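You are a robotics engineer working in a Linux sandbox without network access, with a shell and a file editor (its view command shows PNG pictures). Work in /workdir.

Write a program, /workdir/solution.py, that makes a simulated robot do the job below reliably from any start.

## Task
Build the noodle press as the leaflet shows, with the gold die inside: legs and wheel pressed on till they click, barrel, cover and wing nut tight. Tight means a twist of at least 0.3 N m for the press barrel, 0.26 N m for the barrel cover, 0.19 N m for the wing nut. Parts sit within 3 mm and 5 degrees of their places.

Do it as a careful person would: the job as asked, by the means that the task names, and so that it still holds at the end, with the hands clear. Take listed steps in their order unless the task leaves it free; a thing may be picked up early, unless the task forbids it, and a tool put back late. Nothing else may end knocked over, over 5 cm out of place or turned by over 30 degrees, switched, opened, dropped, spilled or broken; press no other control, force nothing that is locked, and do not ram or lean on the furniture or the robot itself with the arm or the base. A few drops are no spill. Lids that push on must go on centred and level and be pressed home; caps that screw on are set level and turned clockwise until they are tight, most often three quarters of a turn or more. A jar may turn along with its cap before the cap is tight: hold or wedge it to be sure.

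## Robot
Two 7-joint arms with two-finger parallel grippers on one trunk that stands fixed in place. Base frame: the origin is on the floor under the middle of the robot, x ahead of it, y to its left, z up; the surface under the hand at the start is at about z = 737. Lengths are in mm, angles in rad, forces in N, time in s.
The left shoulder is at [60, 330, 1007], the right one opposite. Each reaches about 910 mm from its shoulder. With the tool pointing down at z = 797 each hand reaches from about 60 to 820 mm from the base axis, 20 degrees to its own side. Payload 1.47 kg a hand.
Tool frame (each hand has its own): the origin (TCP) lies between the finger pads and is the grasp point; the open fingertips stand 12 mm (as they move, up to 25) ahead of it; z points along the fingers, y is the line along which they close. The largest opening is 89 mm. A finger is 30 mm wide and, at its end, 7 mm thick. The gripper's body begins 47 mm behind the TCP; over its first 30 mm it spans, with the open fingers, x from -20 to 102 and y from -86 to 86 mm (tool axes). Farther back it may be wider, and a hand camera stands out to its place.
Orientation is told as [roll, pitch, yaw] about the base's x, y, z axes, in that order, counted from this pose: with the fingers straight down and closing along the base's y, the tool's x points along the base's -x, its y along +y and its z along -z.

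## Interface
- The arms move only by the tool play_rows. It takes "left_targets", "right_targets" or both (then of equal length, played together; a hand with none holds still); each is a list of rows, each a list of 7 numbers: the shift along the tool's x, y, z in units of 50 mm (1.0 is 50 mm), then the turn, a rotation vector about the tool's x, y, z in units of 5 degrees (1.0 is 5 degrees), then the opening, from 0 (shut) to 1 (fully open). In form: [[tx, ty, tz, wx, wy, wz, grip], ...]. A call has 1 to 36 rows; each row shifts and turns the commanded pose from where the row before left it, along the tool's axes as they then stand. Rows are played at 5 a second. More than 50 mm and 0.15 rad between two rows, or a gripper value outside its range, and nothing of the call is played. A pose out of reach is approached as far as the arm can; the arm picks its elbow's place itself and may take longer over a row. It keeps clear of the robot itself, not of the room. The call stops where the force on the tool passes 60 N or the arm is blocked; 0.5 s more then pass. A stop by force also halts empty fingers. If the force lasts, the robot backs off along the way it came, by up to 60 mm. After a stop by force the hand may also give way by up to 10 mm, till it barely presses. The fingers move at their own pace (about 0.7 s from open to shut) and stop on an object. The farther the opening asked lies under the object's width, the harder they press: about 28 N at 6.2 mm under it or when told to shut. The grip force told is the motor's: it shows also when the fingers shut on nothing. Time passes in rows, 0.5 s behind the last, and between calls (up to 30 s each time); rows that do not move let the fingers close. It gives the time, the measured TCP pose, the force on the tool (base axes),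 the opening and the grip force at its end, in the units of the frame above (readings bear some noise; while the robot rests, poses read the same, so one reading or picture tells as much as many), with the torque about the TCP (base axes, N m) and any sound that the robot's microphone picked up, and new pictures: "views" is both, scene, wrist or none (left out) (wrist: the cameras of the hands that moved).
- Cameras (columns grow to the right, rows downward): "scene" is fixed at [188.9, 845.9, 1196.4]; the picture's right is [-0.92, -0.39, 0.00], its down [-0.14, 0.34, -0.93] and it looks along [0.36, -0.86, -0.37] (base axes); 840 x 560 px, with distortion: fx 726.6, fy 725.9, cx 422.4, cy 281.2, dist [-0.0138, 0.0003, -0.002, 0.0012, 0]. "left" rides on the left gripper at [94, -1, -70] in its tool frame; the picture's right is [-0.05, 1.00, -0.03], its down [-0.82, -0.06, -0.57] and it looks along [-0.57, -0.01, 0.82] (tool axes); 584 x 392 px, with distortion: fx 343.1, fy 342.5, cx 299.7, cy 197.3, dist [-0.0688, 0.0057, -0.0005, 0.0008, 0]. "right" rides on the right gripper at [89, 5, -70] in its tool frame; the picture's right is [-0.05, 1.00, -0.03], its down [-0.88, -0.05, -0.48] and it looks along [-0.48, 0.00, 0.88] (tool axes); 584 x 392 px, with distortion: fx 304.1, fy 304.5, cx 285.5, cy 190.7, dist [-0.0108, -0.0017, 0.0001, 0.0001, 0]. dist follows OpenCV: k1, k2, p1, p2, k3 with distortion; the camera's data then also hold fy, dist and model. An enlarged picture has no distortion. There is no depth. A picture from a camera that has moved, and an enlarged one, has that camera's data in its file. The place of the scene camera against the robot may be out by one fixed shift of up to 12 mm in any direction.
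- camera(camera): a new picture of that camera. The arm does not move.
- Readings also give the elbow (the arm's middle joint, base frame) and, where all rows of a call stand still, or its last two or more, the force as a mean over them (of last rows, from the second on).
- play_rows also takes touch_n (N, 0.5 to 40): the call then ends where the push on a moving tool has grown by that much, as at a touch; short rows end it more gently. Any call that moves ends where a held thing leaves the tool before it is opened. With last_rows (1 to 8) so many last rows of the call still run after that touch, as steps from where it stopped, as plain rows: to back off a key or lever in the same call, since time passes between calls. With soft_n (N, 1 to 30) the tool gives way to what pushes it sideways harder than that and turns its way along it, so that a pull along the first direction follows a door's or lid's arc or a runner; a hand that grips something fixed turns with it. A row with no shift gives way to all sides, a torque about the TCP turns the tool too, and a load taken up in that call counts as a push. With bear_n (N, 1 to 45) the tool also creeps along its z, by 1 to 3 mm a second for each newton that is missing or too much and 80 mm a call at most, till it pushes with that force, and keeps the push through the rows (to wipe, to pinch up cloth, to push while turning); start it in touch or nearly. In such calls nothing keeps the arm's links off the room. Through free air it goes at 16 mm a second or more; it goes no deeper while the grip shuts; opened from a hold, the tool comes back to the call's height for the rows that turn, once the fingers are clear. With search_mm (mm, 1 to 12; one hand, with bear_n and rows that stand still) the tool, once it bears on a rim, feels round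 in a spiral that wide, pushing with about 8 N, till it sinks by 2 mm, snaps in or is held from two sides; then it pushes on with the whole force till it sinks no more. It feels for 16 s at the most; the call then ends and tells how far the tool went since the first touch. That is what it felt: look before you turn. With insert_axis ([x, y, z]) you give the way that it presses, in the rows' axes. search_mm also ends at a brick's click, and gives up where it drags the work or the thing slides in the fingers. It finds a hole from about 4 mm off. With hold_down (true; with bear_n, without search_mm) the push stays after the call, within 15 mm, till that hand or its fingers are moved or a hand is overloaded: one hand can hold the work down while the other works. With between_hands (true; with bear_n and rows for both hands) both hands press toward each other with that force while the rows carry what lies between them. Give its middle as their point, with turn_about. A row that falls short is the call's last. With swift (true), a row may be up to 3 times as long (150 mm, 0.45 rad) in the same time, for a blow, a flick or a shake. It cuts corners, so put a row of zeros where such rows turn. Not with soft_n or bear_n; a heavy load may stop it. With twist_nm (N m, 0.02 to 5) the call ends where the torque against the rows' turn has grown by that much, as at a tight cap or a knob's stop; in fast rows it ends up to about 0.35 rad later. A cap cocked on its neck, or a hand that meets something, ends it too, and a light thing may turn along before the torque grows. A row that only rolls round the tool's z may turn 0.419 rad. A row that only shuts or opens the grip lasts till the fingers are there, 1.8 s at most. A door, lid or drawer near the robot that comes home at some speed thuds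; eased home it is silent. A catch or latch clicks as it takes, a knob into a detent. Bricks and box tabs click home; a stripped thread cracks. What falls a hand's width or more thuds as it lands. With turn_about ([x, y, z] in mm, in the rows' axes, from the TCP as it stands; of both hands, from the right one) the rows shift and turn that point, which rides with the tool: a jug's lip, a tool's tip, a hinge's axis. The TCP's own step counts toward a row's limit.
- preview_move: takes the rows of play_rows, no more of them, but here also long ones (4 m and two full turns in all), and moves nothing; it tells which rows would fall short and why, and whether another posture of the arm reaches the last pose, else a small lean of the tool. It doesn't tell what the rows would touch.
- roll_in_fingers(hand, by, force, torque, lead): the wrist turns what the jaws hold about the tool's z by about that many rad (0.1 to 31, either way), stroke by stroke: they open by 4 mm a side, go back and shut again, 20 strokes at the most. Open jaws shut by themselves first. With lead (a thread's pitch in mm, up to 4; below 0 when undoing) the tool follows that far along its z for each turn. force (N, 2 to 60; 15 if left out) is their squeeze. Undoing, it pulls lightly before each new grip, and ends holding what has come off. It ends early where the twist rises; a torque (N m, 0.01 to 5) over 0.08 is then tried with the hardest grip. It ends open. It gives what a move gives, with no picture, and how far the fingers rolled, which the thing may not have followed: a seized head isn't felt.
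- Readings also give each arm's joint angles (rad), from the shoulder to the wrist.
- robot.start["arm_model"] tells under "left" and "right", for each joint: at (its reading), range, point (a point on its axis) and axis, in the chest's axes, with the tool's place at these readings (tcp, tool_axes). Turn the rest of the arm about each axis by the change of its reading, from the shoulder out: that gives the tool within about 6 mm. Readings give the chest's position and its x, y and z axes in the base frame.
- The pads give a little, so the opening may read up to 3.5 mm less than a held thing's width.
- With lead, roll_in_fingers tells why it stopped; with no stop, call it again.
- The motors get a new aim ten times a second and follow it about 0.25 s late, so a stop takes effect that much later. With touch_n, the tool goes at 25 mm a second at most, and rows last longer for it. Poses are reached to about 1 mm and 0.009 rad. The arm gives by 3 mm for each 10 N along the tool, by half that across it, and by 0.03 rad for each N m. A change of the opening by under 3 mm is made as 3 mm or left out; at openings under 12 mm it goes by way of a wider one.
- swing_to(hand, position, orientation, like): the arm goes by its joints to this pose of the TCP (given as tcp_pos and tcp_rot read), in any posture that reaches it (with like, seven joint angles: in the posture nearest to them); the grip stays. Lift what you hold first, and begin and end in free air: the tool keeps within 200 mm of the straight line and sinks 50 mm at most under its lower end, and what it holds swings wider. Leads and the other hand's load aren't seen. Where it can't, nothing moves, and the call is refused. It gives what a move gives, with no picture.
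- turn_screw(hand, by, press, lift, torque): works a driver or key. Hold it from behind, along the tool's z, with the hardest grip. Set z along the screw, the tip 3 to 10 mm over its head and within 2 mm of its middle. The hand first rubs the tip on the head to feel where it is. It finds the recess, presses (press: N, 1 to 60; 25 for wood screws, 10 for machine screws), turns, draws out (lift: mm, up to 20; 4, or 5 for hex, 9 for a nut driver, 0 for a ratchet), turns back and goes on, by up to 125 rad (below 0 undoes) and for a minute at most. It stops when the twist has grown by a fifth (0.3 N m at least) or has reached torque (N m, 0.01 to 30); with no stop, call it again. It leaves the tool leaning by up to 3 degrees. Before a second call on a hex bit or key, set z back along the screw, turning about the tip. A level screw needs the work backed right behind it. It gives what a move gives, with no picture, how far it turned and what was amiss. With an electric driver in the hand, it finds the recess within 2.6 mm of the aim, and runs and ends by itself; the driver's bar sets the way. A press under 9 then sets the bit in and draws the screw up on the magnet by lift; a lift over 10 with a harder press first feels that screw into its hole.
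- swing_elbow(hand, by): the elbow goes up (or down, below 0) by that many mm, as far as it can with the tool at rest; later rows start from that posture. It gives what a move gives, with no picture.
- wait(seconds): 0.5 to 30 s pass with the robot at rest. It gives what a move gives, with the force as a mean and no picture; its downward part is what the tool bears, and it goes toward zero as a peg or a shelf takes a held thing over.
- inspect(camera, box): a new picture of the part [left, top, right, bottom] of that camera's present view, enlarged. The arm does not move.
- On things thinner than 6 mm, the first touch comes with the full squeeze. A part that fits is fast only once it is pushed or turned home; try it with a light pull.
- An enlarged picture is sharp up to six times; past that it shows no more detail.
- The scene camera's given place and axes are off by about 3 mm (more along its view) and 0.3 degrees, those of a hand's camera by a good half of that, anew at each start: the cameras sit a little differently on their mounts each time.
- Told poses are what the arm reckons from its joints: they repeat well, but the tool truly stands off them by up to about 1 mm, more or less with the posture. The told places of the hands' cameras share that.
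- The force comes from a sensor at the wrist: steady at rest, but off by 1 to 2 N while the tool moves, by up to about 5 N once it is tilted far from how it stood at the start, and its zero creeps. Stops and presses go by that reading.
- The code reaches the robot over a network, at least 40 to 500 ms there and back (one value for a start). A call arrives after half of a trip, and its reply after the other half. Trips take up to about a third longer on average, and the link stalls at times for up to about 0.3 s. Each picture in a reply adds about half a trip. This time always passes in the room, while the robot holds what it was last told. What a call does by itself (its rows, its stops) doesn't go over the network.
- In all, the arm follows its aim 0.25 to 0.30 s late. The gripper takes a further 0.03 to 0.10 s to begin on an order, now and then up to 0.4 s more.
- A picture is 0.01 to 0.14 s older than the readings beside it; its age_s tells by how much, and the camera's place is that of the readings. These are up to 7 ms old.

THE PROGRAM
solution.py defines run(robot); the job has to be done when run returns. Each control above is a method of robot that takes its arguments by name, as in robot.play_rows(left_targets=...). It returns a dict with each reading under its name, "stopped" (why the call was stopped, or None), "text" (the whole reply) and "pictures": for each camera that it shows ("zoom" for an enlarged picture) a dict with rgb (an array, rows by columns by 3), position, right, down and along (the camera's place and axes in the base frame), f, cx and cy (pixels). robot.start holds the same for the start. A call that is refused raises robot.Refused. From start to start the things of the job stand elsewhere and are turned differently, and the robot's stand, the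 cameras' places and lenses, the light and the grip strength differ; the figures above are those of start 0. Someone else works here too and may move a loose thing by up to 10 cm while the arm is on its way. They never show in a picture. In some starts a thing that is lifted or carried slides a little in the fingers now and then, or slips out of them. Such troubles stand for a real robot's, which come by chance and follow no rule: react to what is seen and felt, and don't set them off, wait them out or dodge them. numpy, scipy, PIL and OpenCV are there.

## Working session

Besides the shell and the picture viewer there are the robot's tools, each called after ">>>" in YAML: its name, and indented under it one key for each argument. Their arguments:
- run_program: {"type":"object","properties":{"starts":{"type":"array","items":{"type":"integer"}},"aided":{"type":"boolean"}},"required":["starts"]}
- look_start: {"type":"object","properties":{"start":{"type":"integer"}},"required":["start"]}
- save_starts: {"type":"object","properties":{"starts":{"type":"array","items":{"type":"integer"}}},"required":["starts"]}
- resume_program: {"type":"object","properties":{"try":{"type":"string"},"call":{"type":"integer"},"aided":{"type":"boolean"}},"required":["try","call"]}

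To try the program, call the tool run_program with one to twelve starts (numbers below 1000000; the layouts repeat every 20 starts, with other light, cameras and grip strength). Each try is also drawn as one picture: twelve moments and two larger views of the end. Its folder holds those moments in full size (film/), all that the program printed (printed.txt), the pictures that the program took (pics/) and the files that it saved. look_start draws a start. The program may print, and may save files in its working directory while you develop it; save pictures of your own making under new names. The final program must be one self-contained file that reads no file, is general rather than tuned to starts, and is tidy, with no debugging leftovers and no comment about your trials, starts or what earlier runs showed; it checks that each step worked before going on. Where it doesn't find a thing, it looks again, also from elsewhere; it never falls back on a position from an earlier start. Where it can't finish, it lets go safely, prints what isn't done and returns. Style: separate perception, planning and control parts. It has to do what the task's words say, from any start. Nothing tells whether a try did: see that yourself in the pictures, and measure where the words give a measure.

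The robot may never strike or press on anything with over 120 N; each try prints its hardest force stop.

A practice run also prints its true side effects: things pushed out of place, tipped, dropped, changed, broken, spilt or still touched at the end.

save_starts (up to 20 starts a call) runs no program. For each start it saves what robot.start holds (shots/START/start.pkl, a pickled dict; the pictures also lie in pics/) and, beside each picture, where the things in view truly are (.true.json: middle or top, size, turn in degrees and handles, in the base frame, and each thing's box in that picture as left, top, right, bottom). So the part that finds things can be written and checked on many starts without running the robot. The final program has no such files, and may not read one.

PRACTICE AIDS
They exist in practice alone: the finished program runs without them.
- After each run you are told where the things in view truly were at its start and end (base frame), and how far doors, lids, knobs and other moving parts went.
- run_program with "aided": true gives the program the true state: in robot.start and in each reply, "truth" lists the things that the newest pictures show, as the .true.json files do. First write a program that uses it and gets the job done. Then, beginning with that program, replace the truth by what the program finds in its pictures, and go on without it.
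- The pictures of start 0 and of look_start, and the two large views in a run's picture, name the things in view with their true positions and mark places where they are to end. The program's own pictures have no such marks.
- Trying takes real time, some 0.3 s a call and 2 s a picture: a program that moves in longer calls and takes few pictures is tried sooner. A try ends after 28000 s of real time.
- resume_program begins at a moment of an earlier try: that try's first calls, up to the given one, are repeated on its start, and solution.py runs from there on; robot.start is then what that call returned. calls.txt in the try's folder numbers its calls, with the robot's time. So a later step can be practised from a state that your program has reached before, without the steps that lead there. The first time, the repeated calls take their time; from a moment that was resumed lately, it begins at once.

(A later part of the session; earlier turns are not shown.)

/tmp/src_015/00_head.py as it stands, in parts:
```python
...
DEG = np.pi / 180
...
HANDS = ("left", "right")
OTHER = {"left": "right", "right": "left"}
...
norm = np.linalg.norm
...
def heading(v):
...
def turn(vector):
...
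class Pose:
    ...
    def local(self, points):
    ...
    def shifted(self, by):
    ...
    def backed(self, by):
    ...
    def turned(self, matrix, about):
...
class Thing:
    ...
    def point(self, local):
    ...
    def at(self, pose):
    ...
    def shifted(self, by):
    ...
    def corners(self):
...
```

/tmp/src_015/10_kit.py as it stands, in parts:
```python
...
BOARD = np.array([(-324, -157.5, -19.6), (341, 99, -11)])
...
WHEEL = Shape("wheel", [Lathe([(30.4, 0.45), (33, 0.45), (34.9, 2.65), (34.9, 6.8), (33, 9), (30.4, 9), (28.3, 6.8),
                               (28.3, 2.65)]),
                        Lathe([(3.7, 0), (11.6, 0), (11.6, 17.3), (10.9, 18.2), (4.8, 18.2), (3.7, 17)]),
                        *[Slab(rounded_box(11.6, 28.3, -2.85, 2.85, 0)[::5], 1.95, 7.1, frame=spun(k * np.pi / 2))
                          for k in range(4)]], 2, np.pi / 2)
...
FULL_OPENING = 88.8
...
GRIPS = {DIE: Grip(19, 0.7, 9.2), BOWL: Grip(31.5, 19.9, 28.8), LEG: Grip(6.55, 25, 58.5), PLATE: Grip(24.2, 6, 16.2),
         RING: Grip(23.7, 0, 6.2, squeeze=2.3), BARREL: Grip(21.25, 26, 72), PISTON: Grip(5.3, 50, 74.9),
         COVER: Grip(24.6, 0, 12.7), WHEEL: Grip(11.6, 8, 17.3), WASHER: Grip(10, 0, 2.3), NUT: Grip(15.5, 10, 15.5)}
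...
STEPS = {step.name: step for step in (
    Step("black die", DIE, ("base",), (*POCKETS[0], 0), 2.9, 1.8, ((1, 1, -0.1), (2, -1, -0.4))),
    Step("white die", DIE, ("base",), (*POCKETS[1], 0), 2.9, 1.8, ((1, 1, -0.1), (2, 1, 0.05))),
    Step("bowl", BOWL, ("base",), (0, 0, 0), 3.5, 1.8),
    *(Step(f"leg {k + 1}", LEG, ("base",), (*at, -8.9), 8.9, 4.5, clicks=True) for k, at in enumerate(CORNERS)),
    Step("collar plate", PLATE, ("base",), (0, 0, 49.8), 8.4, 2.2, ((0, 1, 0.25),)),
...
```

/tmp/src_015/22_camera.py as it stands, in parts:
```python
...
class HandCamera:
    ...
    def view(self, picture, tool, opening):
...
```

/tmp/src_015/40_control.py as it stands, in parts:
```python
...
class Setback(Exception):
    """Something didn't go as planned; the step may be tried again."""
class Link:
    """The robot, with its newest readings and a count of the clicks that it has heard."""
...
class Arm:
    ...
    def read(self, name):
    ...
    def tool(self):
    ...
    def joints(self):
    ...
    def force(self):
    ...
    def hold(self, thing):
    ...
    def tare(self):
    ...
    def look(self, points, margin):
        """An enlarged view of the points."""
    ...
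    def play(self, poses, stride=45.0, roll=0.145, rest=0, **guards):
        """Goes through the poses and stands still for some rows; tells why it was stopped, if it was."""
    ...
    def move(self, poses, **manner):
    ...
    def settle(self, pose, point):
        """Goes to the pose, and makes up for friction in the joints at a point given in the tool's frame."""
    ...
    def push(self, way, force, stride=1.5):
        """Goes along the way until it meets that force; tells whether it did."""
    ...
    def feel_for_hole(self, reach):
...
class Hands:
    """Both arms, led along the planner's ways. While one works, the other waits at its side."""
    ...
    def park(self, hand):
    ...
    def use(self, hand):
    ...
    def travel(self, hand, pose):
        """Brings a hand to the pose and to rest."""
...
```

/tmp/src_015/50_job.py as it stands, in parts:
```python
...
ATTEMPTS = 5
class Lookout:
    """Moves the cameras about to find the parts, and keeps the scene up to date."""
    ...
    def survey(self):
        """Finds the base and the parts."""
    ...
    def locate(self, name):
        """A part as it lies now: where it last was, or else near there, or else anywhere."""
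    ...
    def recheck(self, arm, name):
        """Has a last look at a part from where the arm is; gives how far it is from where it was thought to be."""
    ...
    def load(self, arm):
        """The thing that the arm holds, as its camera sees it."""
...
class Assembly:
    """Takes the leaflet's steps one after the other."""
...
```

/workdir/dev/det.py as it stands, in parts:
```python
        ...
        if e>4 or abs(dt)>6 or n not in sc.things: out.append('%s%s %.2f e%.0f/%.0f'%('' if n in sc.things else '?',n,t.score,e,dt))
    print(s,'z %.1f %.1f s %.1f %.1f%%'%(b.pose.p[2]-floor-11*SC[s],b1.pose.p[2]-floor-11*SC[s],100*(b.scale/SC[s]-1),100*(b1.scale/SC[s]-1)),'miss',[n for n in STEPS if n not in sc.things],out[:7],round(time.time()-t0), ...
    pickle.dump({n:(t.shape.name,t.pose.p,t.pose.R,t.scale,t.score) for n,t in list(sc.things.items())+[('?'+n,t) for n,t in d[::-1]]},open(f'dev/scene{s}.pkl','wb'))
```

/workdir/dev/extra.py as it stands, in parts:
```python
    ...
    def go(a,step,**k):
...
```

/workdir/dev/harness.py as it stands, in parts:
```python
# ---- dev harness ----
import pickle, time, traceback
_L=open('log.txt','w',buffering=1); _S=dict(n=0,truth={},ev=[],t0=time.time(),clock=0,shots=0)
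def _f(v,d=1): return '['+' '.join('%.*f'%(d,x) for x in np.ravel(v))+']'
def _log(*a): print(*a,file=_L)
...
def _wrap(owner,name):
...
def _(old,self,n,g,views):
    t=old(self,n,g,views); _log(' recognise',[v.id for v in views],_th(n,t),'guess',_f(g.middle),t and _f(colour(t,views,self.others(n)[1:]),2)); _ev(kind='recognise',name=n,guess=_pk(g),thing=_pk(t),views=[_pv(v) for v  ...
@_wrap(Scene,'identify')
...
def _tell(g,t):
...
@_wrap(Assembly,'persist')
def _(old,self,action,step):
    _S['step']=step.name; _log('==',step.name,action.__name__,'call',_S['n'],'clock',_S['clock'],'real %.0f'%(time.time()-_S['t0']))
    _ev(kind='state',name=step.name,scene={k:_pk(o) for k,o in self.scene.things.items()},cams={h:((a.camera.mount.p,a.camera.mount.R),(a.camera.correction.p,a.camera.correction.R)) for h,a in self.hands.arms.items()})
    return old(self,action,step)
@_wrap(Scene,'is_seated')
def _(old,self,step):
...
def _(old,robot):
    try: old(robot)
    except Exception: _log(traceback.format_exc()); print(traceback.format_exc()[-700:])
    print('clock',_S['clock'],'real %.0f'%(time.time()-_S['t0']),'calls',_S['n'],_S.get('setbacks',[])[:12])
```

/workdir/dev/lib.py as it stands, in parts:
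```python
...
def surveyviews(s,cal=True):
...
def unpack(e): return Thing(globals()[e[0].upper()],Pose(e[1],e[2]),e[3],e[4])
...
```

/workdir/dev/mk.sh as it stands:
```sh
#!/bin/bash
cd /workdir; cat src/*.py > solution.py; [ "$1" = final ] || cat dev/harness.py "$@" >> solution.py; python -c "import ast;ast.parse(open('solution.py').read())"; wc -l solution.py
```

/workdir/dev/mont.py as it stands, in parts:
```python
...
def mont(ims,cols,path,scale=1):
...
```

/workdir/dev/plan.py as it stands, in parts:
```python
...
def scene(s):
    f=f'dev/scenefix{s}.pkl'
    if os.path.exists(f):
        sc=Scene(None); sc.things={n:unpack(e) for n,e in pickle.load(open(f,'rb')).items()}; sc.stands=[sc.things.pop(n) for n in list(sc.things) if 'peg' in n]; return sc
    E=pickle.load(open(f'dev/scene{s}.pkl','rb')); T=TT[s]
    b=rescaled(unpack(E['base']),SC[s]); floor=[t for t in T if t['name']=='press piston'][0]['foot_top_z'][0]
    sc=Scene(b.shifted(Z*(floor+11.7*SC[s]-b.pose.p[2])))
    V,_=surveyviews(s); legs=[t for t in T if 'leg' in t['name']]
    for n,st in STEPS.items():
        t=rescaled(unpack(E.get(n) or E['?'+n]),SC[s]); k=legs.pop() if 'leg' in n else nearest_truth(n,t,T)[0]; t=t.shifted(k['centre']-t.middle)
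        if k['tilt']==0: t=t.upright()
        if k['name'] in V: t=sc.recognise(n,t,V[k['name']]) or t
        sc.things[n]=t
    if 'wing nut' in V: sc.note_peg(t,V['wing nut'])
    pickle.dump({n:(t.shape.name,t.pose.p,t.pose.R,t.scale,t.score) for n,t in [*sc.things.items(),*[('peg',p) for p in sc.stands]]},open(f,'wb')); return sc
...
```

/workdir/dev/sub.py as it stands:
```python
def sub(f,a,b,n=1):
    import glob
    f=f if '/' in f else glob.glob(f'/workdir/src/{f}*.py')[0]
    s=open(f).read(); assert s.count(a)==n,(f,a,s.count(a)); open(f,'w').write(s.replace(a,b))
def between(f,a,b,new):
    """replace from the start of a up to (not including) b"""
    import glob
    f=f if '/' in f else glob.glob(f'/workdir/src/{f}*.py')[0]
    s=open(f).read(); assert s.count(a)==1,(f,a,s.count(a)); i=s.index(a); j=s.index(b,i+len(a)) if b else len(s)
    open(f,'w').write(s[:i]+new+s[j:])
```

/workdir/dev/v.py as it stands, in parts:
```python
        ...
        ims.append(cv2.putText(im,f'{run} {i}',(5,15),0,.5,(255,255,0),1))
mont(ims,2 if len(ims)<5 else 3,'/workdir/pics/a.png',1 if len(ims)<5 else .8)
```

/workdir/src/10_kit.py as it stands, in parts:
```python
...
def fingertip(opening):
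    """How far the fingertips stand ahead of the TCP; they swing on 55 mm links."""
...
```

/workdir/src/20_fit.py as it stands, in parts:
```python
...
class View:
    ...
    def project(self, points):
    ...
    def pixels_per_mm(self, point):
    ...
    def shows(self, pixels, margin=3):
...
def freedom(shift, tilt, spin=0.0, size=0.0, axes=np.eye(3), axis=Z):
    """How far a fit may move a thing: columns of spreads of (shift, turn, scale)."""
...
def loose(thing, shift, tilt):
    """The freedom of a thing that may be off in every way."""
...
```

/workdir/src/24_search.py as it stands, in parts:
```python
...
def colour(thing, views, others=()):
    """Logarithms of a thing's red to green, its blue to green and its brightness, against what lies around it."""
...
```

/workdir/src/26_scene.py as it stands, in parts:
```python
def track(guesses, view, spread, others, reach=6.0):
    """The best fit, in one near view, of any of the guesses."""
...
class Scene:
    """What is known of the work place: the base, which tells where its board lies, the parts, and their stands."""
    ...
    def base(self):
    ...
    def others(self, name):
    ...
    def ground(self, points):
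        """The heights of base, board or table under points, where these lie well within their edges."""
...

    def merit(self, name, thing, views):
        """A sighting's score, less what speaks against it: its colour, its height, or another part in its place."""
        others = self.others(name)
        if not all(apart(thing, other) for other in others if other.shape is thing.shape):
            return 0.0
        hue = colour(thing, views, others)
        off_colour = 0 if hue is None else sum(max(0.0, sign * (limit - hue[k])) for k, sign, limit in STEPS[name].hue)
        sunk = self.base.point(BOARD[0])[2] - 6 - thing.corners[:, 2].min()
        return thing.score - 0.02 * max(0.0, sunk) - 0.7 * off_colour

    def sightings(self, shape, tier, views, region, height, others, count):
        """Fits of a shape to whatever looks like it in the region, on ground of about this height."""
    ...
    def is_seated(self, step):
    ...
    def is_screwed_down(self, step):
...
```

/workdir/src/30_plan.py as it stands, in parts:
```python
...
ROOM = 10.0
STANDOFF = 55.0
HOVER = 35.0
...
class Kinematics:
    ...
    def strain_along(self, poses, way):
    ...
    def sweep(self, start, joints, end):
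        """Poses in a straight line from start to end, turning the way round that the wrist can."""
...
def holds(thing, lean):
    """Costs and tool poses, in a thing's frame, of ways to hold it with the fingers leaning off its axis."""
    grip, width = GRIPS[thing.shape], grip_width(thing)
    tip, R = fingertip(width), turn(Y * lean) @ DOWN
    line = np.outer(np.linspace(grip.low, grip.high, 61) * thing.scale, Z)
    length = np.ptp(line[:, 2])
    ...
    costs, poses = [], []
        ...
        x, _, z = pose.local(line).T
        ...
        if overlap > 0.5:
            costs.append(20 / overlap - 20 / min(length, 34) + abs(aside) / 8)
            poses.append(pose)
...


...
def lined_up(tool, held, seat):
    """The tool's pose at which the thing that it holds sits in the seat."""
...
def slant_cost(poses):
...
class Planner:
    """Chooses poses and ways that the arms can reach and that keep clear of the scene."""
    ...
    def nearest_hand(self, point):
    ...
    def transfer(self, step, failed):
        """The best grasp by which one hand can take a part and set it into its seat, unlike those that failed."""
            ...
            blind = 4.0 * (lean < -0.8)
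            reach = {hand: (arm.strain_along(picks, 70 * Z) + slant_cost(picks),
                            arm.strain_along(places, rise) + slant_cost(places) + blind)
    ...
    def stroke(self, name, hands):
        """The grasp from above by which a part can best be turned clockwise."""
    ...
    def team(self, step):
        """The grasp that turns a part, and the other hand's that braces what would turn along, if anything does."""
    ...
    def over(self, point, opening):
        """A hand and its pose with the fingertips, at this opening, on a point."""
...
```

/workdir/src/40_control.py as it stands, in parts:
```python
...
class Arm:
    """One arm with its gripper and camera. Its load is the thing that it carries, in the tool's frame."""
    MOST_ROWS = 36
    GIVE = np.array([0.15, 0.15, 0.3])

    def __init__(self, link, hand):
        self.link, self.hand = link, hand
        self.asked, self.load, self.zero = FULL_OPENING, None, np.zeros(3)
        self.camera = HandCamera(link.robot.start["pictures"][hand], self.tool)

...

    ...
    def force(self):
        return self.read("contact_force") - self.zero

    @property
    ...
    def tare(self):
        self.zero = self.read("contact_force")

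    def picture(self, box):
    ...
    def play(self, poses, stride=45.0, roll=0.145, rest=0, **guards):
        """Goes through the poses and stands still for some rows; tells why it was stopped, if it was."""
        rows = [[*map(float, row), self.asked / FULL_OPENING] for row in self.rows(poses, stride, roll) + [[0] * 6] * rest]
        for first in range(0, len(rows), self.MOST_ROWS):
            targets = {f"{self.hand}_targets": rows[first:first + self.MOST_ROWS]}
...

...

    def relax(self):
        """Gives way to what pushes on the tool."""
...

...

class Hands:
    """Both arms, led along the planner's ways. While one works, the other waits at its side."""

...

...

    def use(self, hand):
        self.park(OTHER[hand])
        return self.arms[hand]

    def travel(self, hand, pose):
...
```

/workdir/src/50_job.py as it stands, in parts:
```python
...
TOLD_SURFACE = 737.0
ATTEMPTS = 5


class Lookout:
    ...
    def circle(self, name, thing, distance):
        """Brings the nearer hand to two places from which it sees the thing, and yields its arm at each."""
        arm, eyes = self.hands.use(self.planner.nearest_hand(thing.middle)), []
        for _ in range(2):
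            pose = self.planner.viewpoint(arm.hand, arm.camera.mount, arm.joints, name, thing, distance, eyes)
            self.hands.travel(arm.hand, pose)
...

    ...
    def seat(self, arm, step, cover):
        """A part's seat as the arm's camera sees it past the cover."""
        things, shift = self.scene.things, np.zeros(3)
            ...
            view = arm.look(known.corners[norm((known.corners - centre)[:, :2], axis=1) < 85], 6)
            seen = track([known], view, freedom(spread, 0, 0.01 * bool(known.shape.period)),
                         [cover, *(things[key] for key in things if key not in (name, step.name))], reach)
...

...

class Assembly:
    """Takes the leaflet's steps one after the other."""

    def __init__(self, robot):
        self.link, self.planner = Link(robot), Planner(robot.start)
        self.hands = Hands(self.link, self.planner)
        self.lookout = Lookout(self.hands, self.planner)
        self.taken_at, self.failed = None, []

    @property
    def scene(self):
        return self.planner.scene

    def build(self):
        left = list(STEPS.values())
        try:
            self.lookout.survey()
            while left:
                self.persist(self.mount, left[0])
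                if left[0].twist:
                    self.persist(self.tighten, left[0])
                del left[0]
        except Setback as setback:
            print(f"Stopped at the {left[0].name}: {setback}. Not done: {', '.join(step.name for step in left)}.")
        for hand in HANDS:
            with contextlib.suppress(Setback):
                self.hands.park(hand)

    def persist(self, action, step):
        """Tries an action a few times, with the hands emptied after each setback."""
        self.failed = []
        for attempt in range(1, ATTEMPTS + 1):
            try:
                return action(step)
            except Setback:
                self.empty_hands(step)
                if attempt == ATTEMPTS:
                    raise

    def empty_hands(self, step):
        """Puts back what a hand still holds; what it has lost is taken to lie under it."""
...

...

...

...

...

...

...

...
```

```bash
cd /workdir && cat > dev/a.py <<'E'
from sub import *
sub('30','costs.append(20 / overlap - 20 / min(length, 34) + abs(aside) / 8)','costs.append(20 / overlap - 20 / min(length, 34) + abs(aside) / 8 + 5 * np.sin(lean) ** 2 / (bite - least + 2))')
sub('30','arm.strain_along(picks, 70 * Z) + slant_cost(picks),','arm.strain_along(picks, 70 * Z) + 1.3 * slant_cost(picks),')
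# ---- control
sub('40','''    """One arm with its gripper and camera. Its load is the thing that it carries, in the tool's frame."""
    MOST_ROWS = 36
    GIVE = np.array([0.15, 0.15, 0.3])
''','''    """One arm with its gripper and camera. Its load is the thing that it carries, in the tool's frame."""
    MOST_ROWS = 36
    GIVE = np.array([0.2, 0.2, 0.45])
    FREE_TWIST = 0.11
    STIFFEST_THREAD = 12.0
''')
sub('40','''        self.asked, self.load, self.zero = FULL_OPENING, None, np.zeros(3)
''','''        self.asked, self.gripping, self.load = FULL_OPENING, False, None
        self.zero_force, self.zero_torque = np.zeros((2, 3))
''')
sub('40','self.read("contact_force") - self.zero\n','self.read("contact_force") - self.zero_force\n')
sub('40','''        self.zero = self.read("contact_force")
''','''        self.zero_force, self.zero_torque = self.read("contact_force"), self.read("wrist_torque")

    def twist(self, centre):
        """The torque on the tool, in N m, anticlockwise round the upright through centre."""
        return (self.read("wrist_torque") - self.zero_torque + np.cross(self.tool.p - centre, self.force) / 1000)[2]
''')
sub('40','''        rows = [[*map(float, row), self.asked / FULL_OPENING] for row in self.rows(poses, stride, roll) + [[0] * 6] * rest]
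''','''        rows = self.rows(poses, stride, roll) + [[0] * 6] * rest
        rows = [[*map(float, row), self.asked / FULL_OPENING] for row in rows]
''')
between('40','    def relax(self):','class Hands:','''    def lean_toward(self, force):
        """One step that brings the force on the tool near to this one."""
        self.play([self.tool @ Pose(self.GIVE * ((self.force - force) @ self.tool.R))], stride=3)

    def relax(self):
        """Gives way to what pushes on the tool."""
        for _ in range(5):
            if norm(self.force) > 4:
                self.lean_toward(0)

    def press(self, force, depth):
        """Pushes straight down ever harder, until there is a click, that force is met or the tool is that deep."""
        clicks, top = self.link.clicks, self.tool.p[2]
        for _ in range(12):
            if self.link.clicks == clicks and self.force[2] < force and top - self.tool.p[2] < depth:
                self.lean_toward(min(self.force[2] + 9, force + 4) * Z)
        self.relax()

    def set_opening(self, opening):
        self.asked = float(np.clip(opening, 0, FULL_OPENING))
        self.play([], rest=1)

    def grip(self, width, squeeze):
        self.tare()
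        self.gripping = True
        self.set_opening(width - squeeze)
        if not -4.5 < self.opening - width < 2.5:
            self.set_opening(max(width, self.opening) + ROOM)
            self.gripping = False
            self.withdraw()
            raise Setback("the fingers missed it")

    def release(self):
        self.relax()
        self.gripping, self.load = False, None
        self.set_opening(self.opening + ROOM + 1)

    def withdraw(self):
        self.move([self.tool.backed(STANDOFF + 10)], stride=14, rest=2)

    def circling(self, centre, arc):
        return [self.tool.turned(turn(-a * Z), centre) for a in np.linspace(0, arc, int(abs(arc) / 0.11) + 2)[1:]]

    def screw(self, centre, arc, torque):
        """Turns what the fingers hold clockwise round the upright through centre; tells whether it took the torque.

        Once the thread no longer runs freely, it goes in steps too small to overshoot that torque by much.
        """
        start, steps = self.joints[6], 0
        while (left := arc - abs(self.joints[6] - start)) > 0.15 and steps < 80:
            if self.twist(centre) < self.FREE_TWIST:
                if not self.play(self.circling(centre, left), bear_n=4, twist_nm=self.FREE_TWIST):
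                    break
            step = np.clip((1.3 * torque - abs(self.twist(centre))) / self.STIFFEST_THREAD, 0.012, 0.05)
            self.move(self.circling(centre, step), rest=1)
            steps += 1
            if self.twist(centre) > torque:
                return True
        return False


''')
sub('40','''    def use(self, hand):
        self.park(OTHER[hand])
''','''    def use(self, hand):
        if not self.arms[OTHER[hand]].gripping:
            self.park(OTHER[hand])
''')
sub('40','While one works, the other waits at its side.','While one works, the other waits at its side or holds on.')
# ---- job
sub('50','ATTEMPTS = 5\n','ATTEMPTS = 6\nMOST_STROKES = 30\nTWIST_MARGIN = 1.9\n')
sub('50','''        arm, eyes = self.hands.use(self.planner.nearest_hand(thing.middle)), []
''','''        arm, eyes = self.hands.use(self.planner.nearest_hand(thing.middle)), []
        arm.asked = FULL_OPENING
''')
sub('50','''            seen = track([known], view, freedom(spread, 0''','''            if view.shows(view.project(known.corners)).mean() < 0.25:
                continue
            seen = track([known], view, freedom(spread, 0''')
sub('50','''"""A part's seat as the arm's camera sees it past the cover."""''','''"""A part's seat as the arm's camera sees it past the cover or, if it looks elsewhere, as it was last seen."""''')
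between('50','class Assembly:',None,'''class Assembly:
    """Takes the leaflet's steps one after the other."""
    AWKWARD = 20.0

    def __init__(self, robot):
        self.link, self.planner = Link(robot), Planner(robot.start)
        self.hands = Hands(self.link, self.planner)
        self.lookout = Lookout(self.hands, self.planner)
        self.taken_at, self.failed, self.clicks_before = None, [], 0

    @property
    def scene(self):
        return self.planner.scene

    @property
    def clicked(self):
        return self.link.clicks > self.clicks_before

    def build(self):
        left = list(STEPS.values())
        try:
            self.lookout.survey()
            while left:
                self.persist(left[0])
                del left[0]
        except Setback as setback:
            print(f"Stopped at the {left[0].name}: {setback}. Not done: {', '.join(step.name for step in left)}.")
        for hand in HANDS:
            with contextlib.suppress(Setback):
                self.hands.park(hand)

    def persist(self, step):
        """Tries a step a few times, with the hands emptied after each setback."""
        self.failed, self.clicks_before = [], self.link.clicks
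        for attempt in range(1, ATTEMPTS + 1):
            try:
                return self.mount(step)
            except Setback:
                for arm in self.hands.arms.values():
                    self.empty(arm, step.name)
                if attempt == ATTEMPTS:
                    raise

    def empty(self, arm, name):
        """Puts back what a hand still carries and lets go; what it has lost is taken to lie under it."""
        if arm.load and arm.opening > 2.5:
            with contextlib.suppress(Setback):
                self.lay_down(arm, name, self.taken_at)
        if arm.load:
            self.scene.things[name] = self.scene.fallen(arm.held)
            arm.load = None
        if arm.gripping:
            arm.release()
            with contextlib.suppress(Setback):
                arm.withdraw()

    def mount(self, step):
        """Brings a part to its seat unless it is there, and makes it fast."""
        self.lookout.locate(step.name)
        if not self.scene.is_seated(step):
            grasp = self.choose_grasp(step)
            arm = self.take(step.name, grasp)
            self.place(arm, step, grasp.place)
            self.check(arm, step)
        if step.clicks and not self.clicked:
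            self.tamp(step)
        if step.clicks and not self.clicked:
            self.tug(step)
        if step.twist:
            self.tighten(step)

    def choose_grasp(self, step):
        """The grasp for a part; one that lies awkwardly is first laid somewhere better."""
        grasp = self.planner.transfer(step, self.failed)
        if grasp.cost > self.AWKWARD:
            relay = self.planner.relay(step.name, self.failed)
            if relay.cost < grasp.cost:
                self.lay_down(self.take(step.name, relay), step.name, relay.place)
                self.lookout.locate(step.name)
                grasp = self.planner.transfer(step, self.failed)
        return grasp

    def reach_for(self, name, grasp):
        """Brings the open fingers round a part; where they have to graze the ground, they feel for it."""
        if grasp.hand is None:
            raise Setback("no hand can get at it")
        arm = self.hands.use(grasp.hand)
        arm.asked = grasp.opening
        self.hands.travel(arm.hand, grasp.pick.backed(STANDOFF))
        pick = grasp.pick.shifted(self.lookout.recheck(arm, name))
        tips = grasp.pick(fingertip(grasp.width) * Z)
        grazing = tips[2] - self.scene.ground([tips])[0] < 3
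        pick = pick.shifted(3 * grazing * Z)
        arm.move([pick.backed(STANDOFF - 10)], stride=8)
        if arm.play([pick], stride=5, touch_n=6) and pick.local(arm.tool.p)[2] < -2.5:
            arm.move([pick.backed(STANDOFF)], stride=12)
            raise Setback("something is in the fingers' way")
        if grazing:
            arm.push(-8 * Z, 2, stride=1)
        return arm

    def take(self, name, grasp):
        self.failed += [grasp.pick] if grasp.hand else []
        arm = self.reach_for(name, grasp)
        arm.grip(grasp.width, GRIPS[STEPS[name].shape].squeeze)
        self.taken_at, thing = arm.tool, self.scene.things.pop(name)
        arm.hold(thing.shifted(-arm.tool.local(thing.middle)[1] * arm.tool.R[:, 1]))
        arm.move([arm.tool.shifted(22 * Z)], stride=6)
        self.failed.pop()
        self.clicks_before = self.link.clicks
        return arm

    def let_go(self, arm, name):
        self.scene.things[name] = arm.held
        arm.release()
        arm.withdraw()

    def lay_down(self, arm, name, pose):
        self.hands.travel(arm.hand, pose.shifted(HOVER * Z))
        arm.tare()
        arm.push(-(HOVER + 2) * Z, 3, stride=2.5)
        self.let_go(arm, name)

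    def place(self, arm, step, pose):
        """Carries the load to its seat, lines it up by sight, sets it in and lets go."""
        hover = (step.entry * self.scene.base.scale + HOVER) * Z
        self.hands.travel(arm.hand, pose.shifted(hover))
        for _ in range(3):
            held = self.lookout.load(arm)
            pose = lined_up(arm.tool, held, self.lookout.seat(arm, step, held))
            if self.insert(arm, step, pose):
                return self.let_go(arm, step.name)
            arm.relax()
            arm.move([arm.tool.shifted((pose.p + hover - arm.tool.p) * Z)], stride=8, rest=2)
        raise Setback("it doesn't go into its seat")

    def insert(self, arm, step, pose):
        """Lowers the load until the tool is at the pose, feeling for the way in; tells whether it got there."""
        def gap():
            return arm.tool(arm.load.pose.p)[2] - pose(arm.load.pose.p)[2]

        entry = step.entry * arm.load.scale + 3
        arm.move([pose.shifted(min(entry + 15, gap()) * Z)], stride=10)
        arm.settle(pose.shifted(entry * Z), arm.load.pose.p)
        arm.tare()
        arm.push(-(gap() + 10) * Z, 3)
        for reach in (0, 2.5, 4):
            if gap() > step.slack and reach:
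                arm.feel_for_hole(reach)
            if gap() > step.slack:
                arm.push(-(gap() + 10) * Z, 4)
        if gap() > step.slack and not self.clicked:
            return False
        if step.clicks and not self.clicked:
            arm.press(28, 5)
        return True

    def check(self, arm, step):
        """Makes sure by sight that a part sits in its seat."""
        placed = self.scene.things[step.name]
        seat, upright = self.lookout.seat(arm, step, placed), placed.upright()
        sunk = np.clip(seat.pose.p[2] - upright.pose.p[2], 0, step.travel * placed.scale)
        guesses = [upright.shifted(seat.pose.p - upright.pose.p - sunk * Z), placed]
        seen = track(guesses, arm.look(placed.corners, 10), loose(placed, 1.5, 0.03), self.scene.others(step.name))
        self.scene.things[step.name] = seen
        if seen.score < 0.4 or not self.scene.is_seated(step):
            raise Setback("it doesn't sit as it should")
        self.scene.things[step.name] = seen.upright()

    def tamp(self, step):
        """Presses a part home from above with the fingertips."""
        thing = self.scene.things[step.name]
        grasp = self.planner.over(thing.point(thing.shape.height * Z), 13 if thing.shape is WHEEL else 0)
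        arm = self.hands.travel(grasp.hand, grasp.pick.backed(STANDOFF))
        top = grasp.pick.shifted(self.lookout.recheck(arm, step.name))
        arm.set_opening(grasp.width)
        arm.settle(top.backed(10), 0 * Z)
        arm.tare()
        arm.push(-18 * Z, 4)
        arm.press(49, 6)
        arm.withdraw()

    def tug(self, step):
        """Tries with a light pull whether a part is fast."""
        grasp = self.planner.stroke(step.name, HANDS)
        arm = self.reach_for(step.name, grasp)
        arm.grip(grasp.width, FULL_OPENING)
        fast = arm.push(12 * Z, 3, stride=1)
        arm.push(-20 * Z, 4)
        arm.press(28, 5)
        arm.release()
        arm.withdraw()
        if not (fast or self.clicked):
            raise Setback("it doesn't click home")

    def tighten(self, step):
        """Screws a part down, while the other hand holds what would turn along, and checks that it has gone down."""
        turning, bracing = self.planner.team(step)
        if bracing:
            helper = self.reach_for(step.brace, bracing)
            helper.grip(bracing.width, FULL_OPENING)
            helper.relax()
        arm = self.reach_for(step.name, turning)
        tight = self.wind(arm, step, turning)
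        arm.withdraw()
        if bracing:
            helper.release()
            helper.withdraw()
        self.check(arm, step)
        if not (tight and self.scene.is_screwed_down(step)):
            raise Setback("it doesn't screw down tight")

    def wind(self, arm, step, grasp):
        """Turns a part stroke by stroke; tells whether it came to take well over the twist that is asked for."""
        for _ in range(MOST_STROKES):
            arm.grip(grasp.width, FULL_OPENING)
            thing, start = self.scene.things[step.name], arm.tool
            tight = arm.screw(thing.middle, grasp.arc, TWIST_MARGIN * step.twist)
            spin = turn(Z * heading((arm.tool.R @ start.R.T)[:, 0]))
            pose = thing.pose.turned(spin, thing.middle).shifted((arm.tool.p - start.p) * Z)
            self.scene.things[step.name] = thing.at(pose)
            arm.release()
            if tight:
                return True
            grasp = self.planner.stroke(step.name, [arm.hand])
            if grasp.hand is None:
                break
            way_back = self.planner.arms[arm.hand].sweep(arm.tool, arm.joints, grasp.pick)
            arm.move(way_back[::-2][::-1], roll=0.3, swift=True)
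            arm.move([grasp.pick], rest=1)
        return False


def run(robot):
    Assembly(robot).build()
''')
sub('/workdir/dev/harness.py','''def _(old,self,action,step):
    _S['step']=step.name; _log('==',step.name,action.__name__,'call\'''','''def _(old,self,step):
    _S['step']=step.name; _log('==',step.name,'mount','call\'''')
sub('/workdir/dev/harness.py','''    return old(self,action,step)
''','''    return old(self,step)
for _n in ('tighten','tamp','tug'):
    @_wrap(Assembly,_n)
    def _(old,self,step): _log('==',step.name,old.__name__,'call',_S['n'],'clock',_S['clock'],'real %.0f'%(time.time()-_S['t0'])); return old(self,step)
@_wrap(Planner,'relay')
def _(old,self,n,*a): g=old(self,n,*a); _log(' relay',_tell(g,self.scene.things[n]),'w %.1f'%g.width); _S.setdefault('setbacks',[]).append('relay '+n); return g
@_wrap(Arm,'screw')
def _(old,self,c,arc,t):
    r=old(self,c,arc,t); _log(' screw',r,'%.2f'%self.twist(c))
    if r: _S.setdefault('tight',[]).append(round(float(self.twist(c)),2))
    return r
''')
sub('/workdir/dev/harness.py',"t and _f(colour(t,views,self.others(n)[1:]),2)","t and colour(t,views,self.others(n))")
sub('/workdir/dev/harness.py',"_S['n'],_S.get('setbacks',[])[:12])","_S['n'],'tight',_S.get('tight'),_S.get('setbacks',[])[:12])")
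sub('/workdir/dev/harness.py',"import pickle, time, traceback\n","import pickle, time, traceback\nnp.set_printoptions(precision=2,suppress=True)\n")
E
cd dev && python a.py && cd .. && sed -i 's/floor-11\*SC/floor-11.7*SC/g' dev/det.py && export OMP_NUM_THREADS=1 OPENBLAS_NUM_THREADS=1; (python dev/det.py 0 1 2 3 4 5 6 7 8 9 > /tmp/p0 2>&1 &  python dev/det.py 10 11 12 13 14 15 16 17 18 19 > /tmp/p1 2>&1; wait); cat /tmp/p0 /tmp/p1 | cut -c1-260
```

```text
0 z 1.5 0.2 s -0.9 -0.4% miss [] [] 31
1 z -2.3 1.0 s 1.3 -0.5% miss [] ['cover 0.56 e5/-6', 'washer 0.68 e5/1', 'black die 0.60 e9/16'] 29
2 z -0.9 -1.3 s -0.0 -0.0% miss [] [] 24
3 z -1.7 1.6 s -0.1 -0.3% miss ['wing nut'] ['leg 4 0.60 e6/0'] 30
4 z -2.7 -1.5 s 1.2 0.4% miss [] ['leg 4 0.60 e9/1', 'wing nut 0.68 e7/-1'] 32
5 z -2.9 -0.6 s 1.1 0.0% miss [] ['leg 1 0.77 e4/0'] 24
6 z 1.7 0.4 s -0.2 0.3% miss [] ['gold die 0.63 e6/2', 'leg 4 0.60 e13/1'] 31
7 z -2.6 -0.7 s 0.9 0.4% miss [] [] 25
8 z -2.6 -0.8 s 0.9 0.2% miss [] ['leg 1 0.69 e5/1'] 25
9 z -0.8 -0.5 s 0.1 -0.2% miss [] [] 25
10 z -2.8 -1.8 s 0.7 0.2% miss [] [] 25
11 z -1.2 -1.2 s 0.4 0.1% miss [] ['wing nut 0.77 e10/2'] 24
12 z -0.5 -0.7 s 0.5 0.3% miss ['leg 3', 'leg 4'] ['wing nut 0.74 e12/-4', '?leg 3 0.70 e2/0', '?leg 4 0.70 e2/0', '?leg 3 0.59 e2/0', '?leg 4 0.59 e2/0', '?leg 3 0.55 e2/1', '?leg 4 0.55 e2/1'] 36
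13 z -0.5 -1.0 s 0.2 -0.3% miss [] ['wing nut 0.67 e4/1'] 28
14 z -2.0 -0.5 s 1.0 0.3% miss [] [] 27
15 z -1.8 -1.6 s 0.0 0.3% miss [] [] 30
16 z 1.6 -1.2 s -0.3 0.2% miss [] ['leg 1 0.74 e5/0'] 26
17 z -1.8 -3.5 s -0.6 0.3% miss ['barrel'] ['collar plate 0.75 e5/0'] 27
18 z -1.0 -0.7 s 0.4 -0.2% miss [] [] 25
19 z -2.1 0.4 s 1.0 -0.1% miss ['wing nut'] ['leg 4 0.63 e7/0'] 30
```

```bash
cd /workdir && export OMP_NUM_THREADS=1 OPENBLAS_NUM_THREADS=1; cat > dev/a.py <<'E'
from lib import *
ims=[]
for s,n in ((3,'wing nut'),(19,'wing nut'),(17,'barrel'),(12,'leg 3')):
    V,T=surveyviews(s); W=V['A']+V['B']; E=pickle.load(open(f'dev/scene{s}.pkl','rb')); sc=Scene(None); sc.things={k:unpack(e) for k,e in E.items() if k[0]!='?'}
    ks=[t for t in T if n.split()[0] in t['name']]; k=max(ks,key=lambda k:min(norm(k['centre']-t.middle) for t in sc.things.values())); c=np.array(k['centre']); print(s,k['tilt'],c)
    for tier in range(3):
        F=sc.sightings(STEPS[n].shape,tier,W,sc.in_area,sc.base.point(BOARD[1])[2],sc.others(None),3); print('  ',tier,[(round(f.score,2),round(sc.merit(n,f,W),2),round(norm(f.middle-c)),round(f.tilt/DEG)) for f in F])
    W=[v for v in W if v.shows(v.project(c),5)]; eyes=[]
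    for v in W:
        if any(norm(v.camera.p-e)<80 for e in eyes) or len(eyes)>1: continue
        eyes.append(v.camera.p); u=v.project(c); r=70*v.pixels_per_mm(c); M=np.array([[1,0,r-u[0]],[0,1,r-u[1]]])*150/r
        ims.append(cv2.putText(cv2.warpAffine(v.rgb,M,(300,300),flags=cv2.INTER_CUBIC),str(s),(5,15),0,.5,(255,255,0),1))
mont(ims,4,'pics/a.png',1)
E
python dev/a.py | sed 's/np.float64//g'
```

```text
3 90 [ 417. -121.  767.]
   0 [(0.3, (0.12), 368, 3), (0.29, (0.12), 349, 3), (0.2, (0.02), 352, 3), (0.23, (0.04), 301, 1), (0.3, (0.13), 348, 8), (0.29, (0.12), 360, 3)]
   1 [(0.35, (0.16), 368, 92), (0.26, (0.09), 369, 86), (0.28, (0.17), 319, 88), (0.3, (0.12), 361, 91), (0.38, (0.2), 193, 89), (0.25, (0.07), 378, 91)]
   2 [(0.34, (0.16), 367, 66), (0.4, (0.22), 369, 92), (0.34, (0.16), 373, 86), (0.22, (0.04), 387, 88), (0.13, (-0.04), 193, 89), (0.27, (0.09), 303, 89)]
19 90 [ 444. -120.  750.]
   0 [(0.33, (0.16), 349, 3), (0.2, (0.03), 299, 3), (0.17, (-0.01), 344, 2), (0.28, (0.2), 366, 5), (0.27, (0.1), 361, 1), (0.19, (0.01), 421, 2)]
   1 [(0.35, (0.19), 392, 93), (0.26, (0.09), 401, 86), (0.3, (0.13), 352, 91), (0.33, (0.15), 419, 89), (0.31, (0.11), 319, 88), (0.28, (0.11), 391, 92)]
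   2 [(0.36, (0.19), 421, 95), (0.32, (0.13), 314, 87), (0.35, (0.18), 452, 89), (0.4, (0.22), 438, 87), (0.32, (0.14), 399, 87), (0.42, (0.24), 360, 116)]
17 90 [359. -38. 766.]
   0 [(0.17, 0.17, 600, 0), (0.18, 0.18, 560, 3), (0.09, 0.09, 199, 2), (0.11, 0.11, 404, 0), (0.13, 0.13, 317, 1), (0.09, 0.09, 556, 2)]
   1 [(0.29, 0.29, 177, 98), (0.16, 0.16, 367, 97), (0.28, (0.26), 27, 98), (0.23, 0.23, 259, 101), (0.13, 0.13, 364, 98), (0.13, 0.13, 342, 94)]
   2 [(0.27, 0.27, 172, 105), (0.16, 0.16, 337, 105), (0.14, 0.14, 335, 89), (0.14, 0.14, 337, 89), (0.2, 0.2, 318, 91), (0.17, 0.17, 389, 89)]
12 0 [443. 125. 802.]
   0 [(0.31, 0.31, 502, 2), (0.28, 0.28, 496, 3), (0.31, 0.31, 502, 1), (0.19, 0.19, 413, 1), (0.43, 0.43, 528, 0), (0.27, 0.27, 371, 3)]
   1 [(0.35, 0.35, 634, 92), (0.28, 0.28, 637, 90), (0.34, 0.34, 500, 88), (0.31, 0.31, 548, 100), (0.2, 0.2, 482, 87), (0.28, 0.28, 633, 90)]
   2 [(0.35, 0.35, 641, 101), (0.22, 0.22, 481, 74), (0.35, 0.35, 627, 82), (0.35, 0.35, 498, 94), (0.27, 0.27, 553, 77), (0.3, 0.3, 552, 79)]
```

View /workdir/pics/a.png

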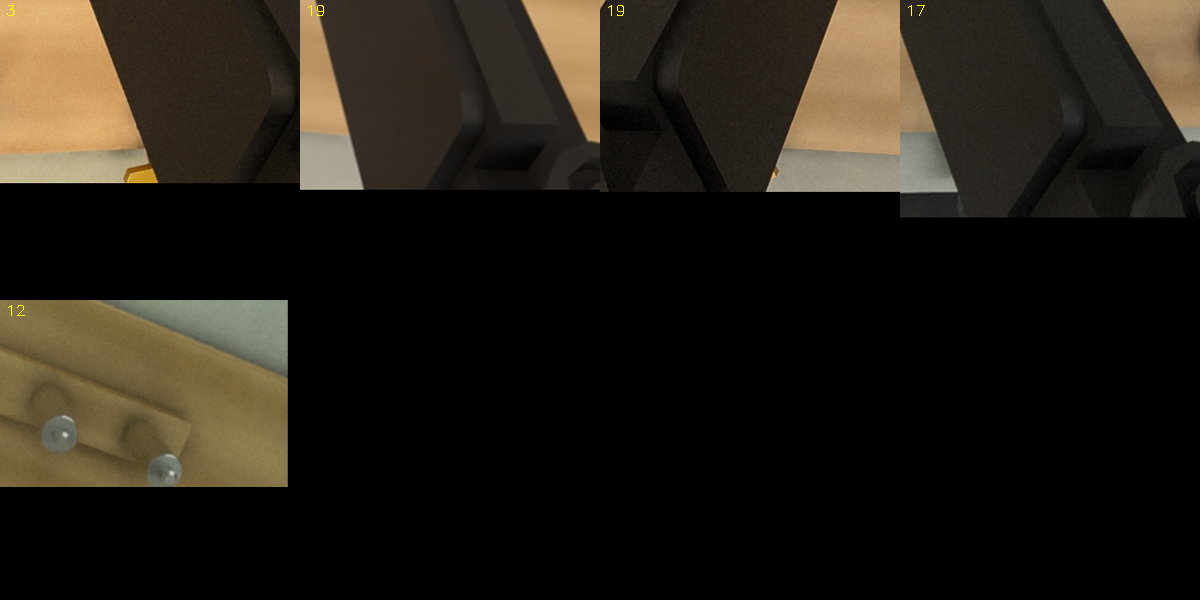

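```bash
cd /workdir && cat > dev/a.py <<'E'
from sub import *
sub('26','''    def merit(self''','''    def fallen(self, thing):
        """The thing as it would lie if it fell straight down."""
        fall = (thing.corners[:, 2] - self.ground(thing.corners)).min()
        return thing.shifted(-fall * Z)

    def merit(self''')
E
cd dev; python a.py; cd ..; cat > dev/extra.py <<'E'
ATTEMPTS=4
@_wrap(Arm,'screw')
def _(old,self,c,arc,t):
    r=old(self,c,arc,t)
    if r:
        w=self.opening; self.release(); self.grip(w,88); T=[]
        for k in range(6): self.move(self.circling(c,-.025),rest=1); T.append(self.twist(c))
        print(_S['step'],'undo',_f(T,2)); T=[]
        for k in range(22):
            self.move(self.circling(c,.025),rest=1); T.append(self.twist(c)); h=self.link.readings.pop('heard',None)
            if h: T.append(99); print(h)
            if T[-1]>(t if _S['step']=='barrel' else 2): break
        print(' redo',_f(T,2))
    return r
E
dev/mk.sh dev/extra.py; cat > dev/lint.py <<'E'
import ast,builtins,glob,re
src=''.join(open(f).read() for f in sorted(glob.glob('/workdir/src/*.py'))); T=ast.parse(src)
N=list(ast.walk(T)); st={n.id for n in N if isinstance(n,ast.Name) and not isinstance(n.ctx,ast.Load)}|{n.arg for n in N if isinstance(n,ast.arg)}|{n.name for n in N if isinstance(n,(ast.FunctionDef,ast.ClassDef,ast.ExceptHandler))}|{(n.asname or n.name) for n in N if isinstance(n,ast.alias)}
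print('undefined',{n.id for n in N if isinstance(n,ast.Name)}-st-set(dir(builtins)))
print('unused',[n for n in st if n and len(re.findall(r'\b%s\b'%n,src))<2])
print('long',[(i+1,len(l)) for i,l in enumerate(src.split('\n')) if len(l)>120])
defs=st|{n.attr for n in N if isinstance(n,ast.Attribute) and not isinstance(n.ctx,ast.Load)}
print('attrs',{n.attr for n in N if isinstance(n,ast.Attribute) and ast.unparse(n.value).split('.')[0] not in('np','cv2','ndimage','itertools')}-defs)
import symtable
def walk(t):
    for c in t.get_children():
        g=[s.get_name() for s in c.get_symbols() if s.is_global() and s.get_name() not in G and not hasattr(builtins,s.get_name())]
        g and print('global?',c.get_name(),g); walk(c)
top=symtable.symtable(src,'s','exec'); G={s.get_name() for s in top.get_symbols() if s.is_assigned() or s.is_imported()}; walk(top)
E
python dev/lint.py
```

```text
2083 solution.py
undefined set()
unused ['__call__', '__matmul__']
long [(1136, 123), (1339, 122)]
attrs {'mean', 'max', 'tolist', 'pop', 'items', 'suppress', 'values', 'join', 'as_matrix', 'sum', 'append', 'query', 'update', 'transpose', 'remove', 'from_matrix', 'get', 'any', 'astype', 'argmax', 'Refused', 'as_rotvec', 'prod', 'as_euler', 'T', 'reshape', 'from_rotvec', 'from_euler', 'min', 'ravel', 'all'}
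```

>>> run_program:
  starts: [40,44,45,50]
  aided: true

```text
start 40: the program ran to its end; ended at 722 s after 472 calls; force stops 0; side effects: none; picture: runs/016_start40/film.png
truly, at the start (base frame, mm): catch bowl middle [678.0, 380.0, 764.0], turned 148.0 degrees; collar plate middle [603.0, 194.0, 768.0], turned 96.0 degrees; gold noodle die middle [485.0, -203.0, 760.0], turned -86.0 degrees; sealing ring middle [533.0, 336.0, 758.0], turned -86.0 degrees; press piston middle [679.0, -228.0, 809.0], turned 114.0 degrees; washer middle [572.0, -221.0, 756.0], turned -105.0 degrees; white noodle die middle [480.0, -131.0, 760.0], turned -86.0 degrees; black noodle die middle [496.0, -266.0, 760.0], turned 10.0 degrees; press leg middle [452.0, 264.0, 788.0], turned 88.0 degrees; press leg middle [455.0, 216.0, 788.0], turned 6.0 degrees; press leg middle [436.0, 184.0, 785.0], turned -170.0 degrees; press leg middle [440.0, 113.0, 785.0], turned -177.0 degrees; press barrel middle [421.0, -22.0, 772.0], turned 151.0 degrees; barrel cover middle [666.0, -298.0, 759.0], turned -122.0 degrees; hand wheel middle [584.0, -289.0, 757.0], turned 132.0 degrees; wing nut middle [547.0, -167.0, 754.0], turned -171.0 degrees
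truly, at the end (base frame, mm): catch bowl middle [602.0, 20.0, 777.0], turned 99.0 degrees; collar plate middle [602.0, 20.0, 827.0], turned 94.0 degrees; gold noodle die middle [602.0, 20.0, 839.0], turned -61.0 degrees; sealing ring middle [603.0, 20.0, 841.0], turned -118.0 degrees; press piston middle [679.0, -228.0, 809.0], turned 114.0 degrees; washer middle [572.0, -220.0, 756.0], turned -105.0 degrees; white noodle die middle [575.0, -73.0, 766.0], turned -71.0 degrees; black noodle die middle [643.0, -68.0, 766.0], turned 85.0 degrees; press leg middle [554.0, 63.0, 788.0], turned -4.0 degrees; press leg middle [560.0, -28.0, 788.0], turned -4.0 degrees; press leg middle [652.0, -22.0, 788.0], turned 115.0 degrees; press leg middle [645.0, 70.0, 788.0], turned -115.0 degrees; press barrel middle [185.0, -63.0, 74.0], turned -8.0 degrees; barrel cover middle [666.0, -298.0, 759.0], turned -122.0 degrees; hand wheel middle [584.0, -289.0, 757.0], turned 132.0 degrees; wing nut middle [547.0, -167.0, 754.0], turned -171.0 degrees
Stopped at the barrel: no hand can get at it. Not done: barrel, piston, cover, wheel, washer, wing nut.
clock 721.7 real 1009 calls 472 tight None ['bowl@135: the fingers missed it', 'barrel@408: the collar plate is not where it was', 'barrel@425: the collar plate is not where it was', 'barrel@440: it slipped out of the fingers', 'relay barrel', 'barrel@471: no hand can get at it']

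start 44: the simulator could not run this start; take another

start 45: the program ran to its end; ended at 1492 s after 831 calls; force stops 0; side effects: none; picture: runs/016_start45/film.png
truly, at the start (base frame, mm): catch bowl middle [499.0, 404.0, 761.0], turned -124.0 degrees; collar plate middle [660.0, 244.0, 765.0], turned 43.0 degrees; gold noodle die middle [532.0, -186.0, 757.0], turned -87.0 degrees; sealing ring middle [594.0, 364.0, 755.0], turned -87.0 degrees; press piston middle [707.0, -241.0, 807.0], turned -59.0 degrees; washer middle [621.0, -206.0, 753.0], turned -106.0 degrees; white noodle die middle [526.0, -126.0, 757.0], turned 121.0 degrees; black noodle die middle [535.0, -259.0, 757.0], turned -87.0 degrees; press leg middle [510.0, 292.0, 786.0], turned -9.0 degrees; press leg middle [512.0, 243.0, 786.0], turned -87.0 degrees; press leg middle [492.0, 195.0, 783.0], turned -74.0 degrees; press leg middle [516.0, 146.0, 786.0], turned 46.0 degrees; press barrel middle [730.0, -173.0, 787.0], turned -132.0 degrees; barrel cover middle [736.0, -312.0, 756.0], turned 132.0 degrees; hand wheel middle [633.0, -290.0, 754.0], turned 106.0 degrees; wing nut middle [463.0, -17.0, 742.0], turned -2.0 degrees
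truly, at the end (base frame, mm): catch bowl middle [659.0, 39.0, 775.0], turned -160.0 degrees; collar plate middle [658.0, 40.0, 826.0], turned 2.0 degrees; sealing ring middle [658.0, 40.0, 840.0], turned -121.0 degrees; press piston middle [659.0, 39.0, 907.0], turned 49.0 degrees; washer middle [658.0, 39.0, 954.0], turned 2.0 degrees; white noodle die middle [628.0, -55.0, 763.0], turned 173.0 degrees; black noodle die middle [698.0, -52.0, 763.0], turned -79.0 degrees; press leg middle [704.0, 88.0, 786.0], turned 89.0 degrees; press leg middle [610.0, 84.0, 786.0], turned -123.0 degrees; press leg middle [614.0, -9.0, 786.0], turned -87.0 degrees; press leg middle [708.0, -5.0, 786.0], turned -21.0 degrees; press barrel middle [658.0, 40.0, 867.0], turned -83.0 degrees; barrel cover middle [658.0, 40.0, 911.0], turned -176.0 degrees; hand wheel middle [659.0, 39.0, 942.0], turned 31.0 degrees; wing nut middle [659.0, 39.0, 966.0], turned 131.0 degrees
barrel undo [-0.14 -0.26 -0.32 -0.34 -0.34 -0.31]
snap
 redo [0.13 99.00]
cover undo [-0.19 -0.26 -0.26 -0.26 -0.26 -0.27]
 redo [0.21 0.19 0.28 0.26 0.26 0.27 0.73 1.26 1.26 1.10 1.06 1.03 1.00 0.90 0.89 0.87 0.81 0.63 0.66 0.64 0.72 1.20]
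wing nut undo [-0.22 -0.21 -0.21 -0.21 -0.21 -0.19]
snap
 redo [0.11 99.00]
clock 1492.3 real 4470 calls 831 tight [0.73, 0.66, 0.4] ['cover@456: it is no longer where it was', 'relay wing nut', "wing nut@680: something is in the fingers' way", 'relay wing nut']

start 50: the program ran to its end; ended at 2150 s after 1558 calls; force stops 0; side effects: none; picture: runs/016_start50/film.png
truly, at the start (base frame, mm): catch bowl middle [751.0, 284.0, 763.0], turned -5.0 degrees; collar plate middle [717.0, 133.0, 767.0], turned -76.0 degrees; gold noodle die middle [562.0, -282.0, 759.0], turned -87.0 degrees; sealing ring middle [621.0, 273.0, 757.0], turned -87.0 degrees; press piston middle [720.0, -318.0, 809.0], turned -4.0 degrees; washer middle [651.0, -302.0, 754.0], turned 113.0 degrees; white noodle die middle [558.0, -208.0, 759.0], turned -87.0 degrees; black noodle die middle [566.0, -355.0, 759.0], turned -87.0 degrees; press leg middle [536.0, 200.0, 788.0], turned 41.0 degrees; press leg middle [539.0, 150.0, 788.0], turned -87.0 degrees; press leg middle [541.0, 101.0, 788.0], turned -16.0 degrees; press leg middle [544.0, 52.0, 788.0], turned -87.0 degrees; press barrel middle [726.0, -248.0, 788.0], turned 120.0 degrees; barrel cover middle [787.0, -397.0, 758.0], turned -115.0 degrees; hand wheel middle [634.0, -407.0, 756.0], turned 50.0 degrees; wing nut middle [517.0, -49.0, 753.0], turned 98.0 degrees
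truly, at the end (base frame, mm): catch bowl middle [688.0, -54.0, 777.0], turned 11.0 degrees; collar plate middle [688.0, -53.0, 828.0], turned -89.0 degrees; gold noodle die middle [688.0, -54.0, 840.0], turned -36.0 degrees; sealing ring middle [688.0, -54.0, 842.0], turned 136.0 degrees; press piston middle [689.0, -53.0, 909.0], turned -52.0 degrees; washer middle [688.0, -53.0, 957.0], turned 55.0 degrees; white noodle die middle [656.0, -147.0, 765.0], turned -53.0 degrees; black noodle die middle [726.0, -146.0, 765.0], turned -41.0 degrees; press leg middle [642.0, -102.0, 788.0], turned 36.0 degrees; press leg middle [640.0, -7.0, 788.0], turned -154.0 degrees; press leg middle [737.0, -99.0, 788.0], turned -81.0 degrees; press leg middle [734.0, -5.0, 788.0], turned -166.0 degrees; press barrel middle [688.0, -53.0, 869.0], turned 61.0 degrees; barrel cover middle [688.0, -53.0, 914.0], turned 153.0 degrees; hand wheel middle [689.0, -53.0, 945.0], turned 176.0 degrees; wing nut middle [489.0, -54.0, 748.0], turned 164.0 degrees
barrel undo [-0.09 -0.24 -0.25 -0.26 -0.26 -0.25]
snap
 redo [0.09 99.00]
cover undo [-0.08 -0.12 -0.16 -0.26 -0.26 -0.26]
 redo [0.14 0.19 0.25 0.26 0.26 0.68 0.67 0.66 0.55 0.50 0.44 0.41 0.38 0.33 0.28 0.23 0.21 0.09 0.08 0.09 0.45 0.66]
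Stopped at the wing nut: it is nowhere to be seen. Not done: wing nut.
clock 2149.7 real 7824 calls 1558 tight [0.62, 0.64] ['gold die@290: it slipped out of the fingers', 'wing nut@1374: the fingers missed it', 'wing nut@1457: it is nowhere to be seen', 'wing nut@1507: it is nowhere to be seen', 'wing nut@1557: it is nowhere to be seen']
```

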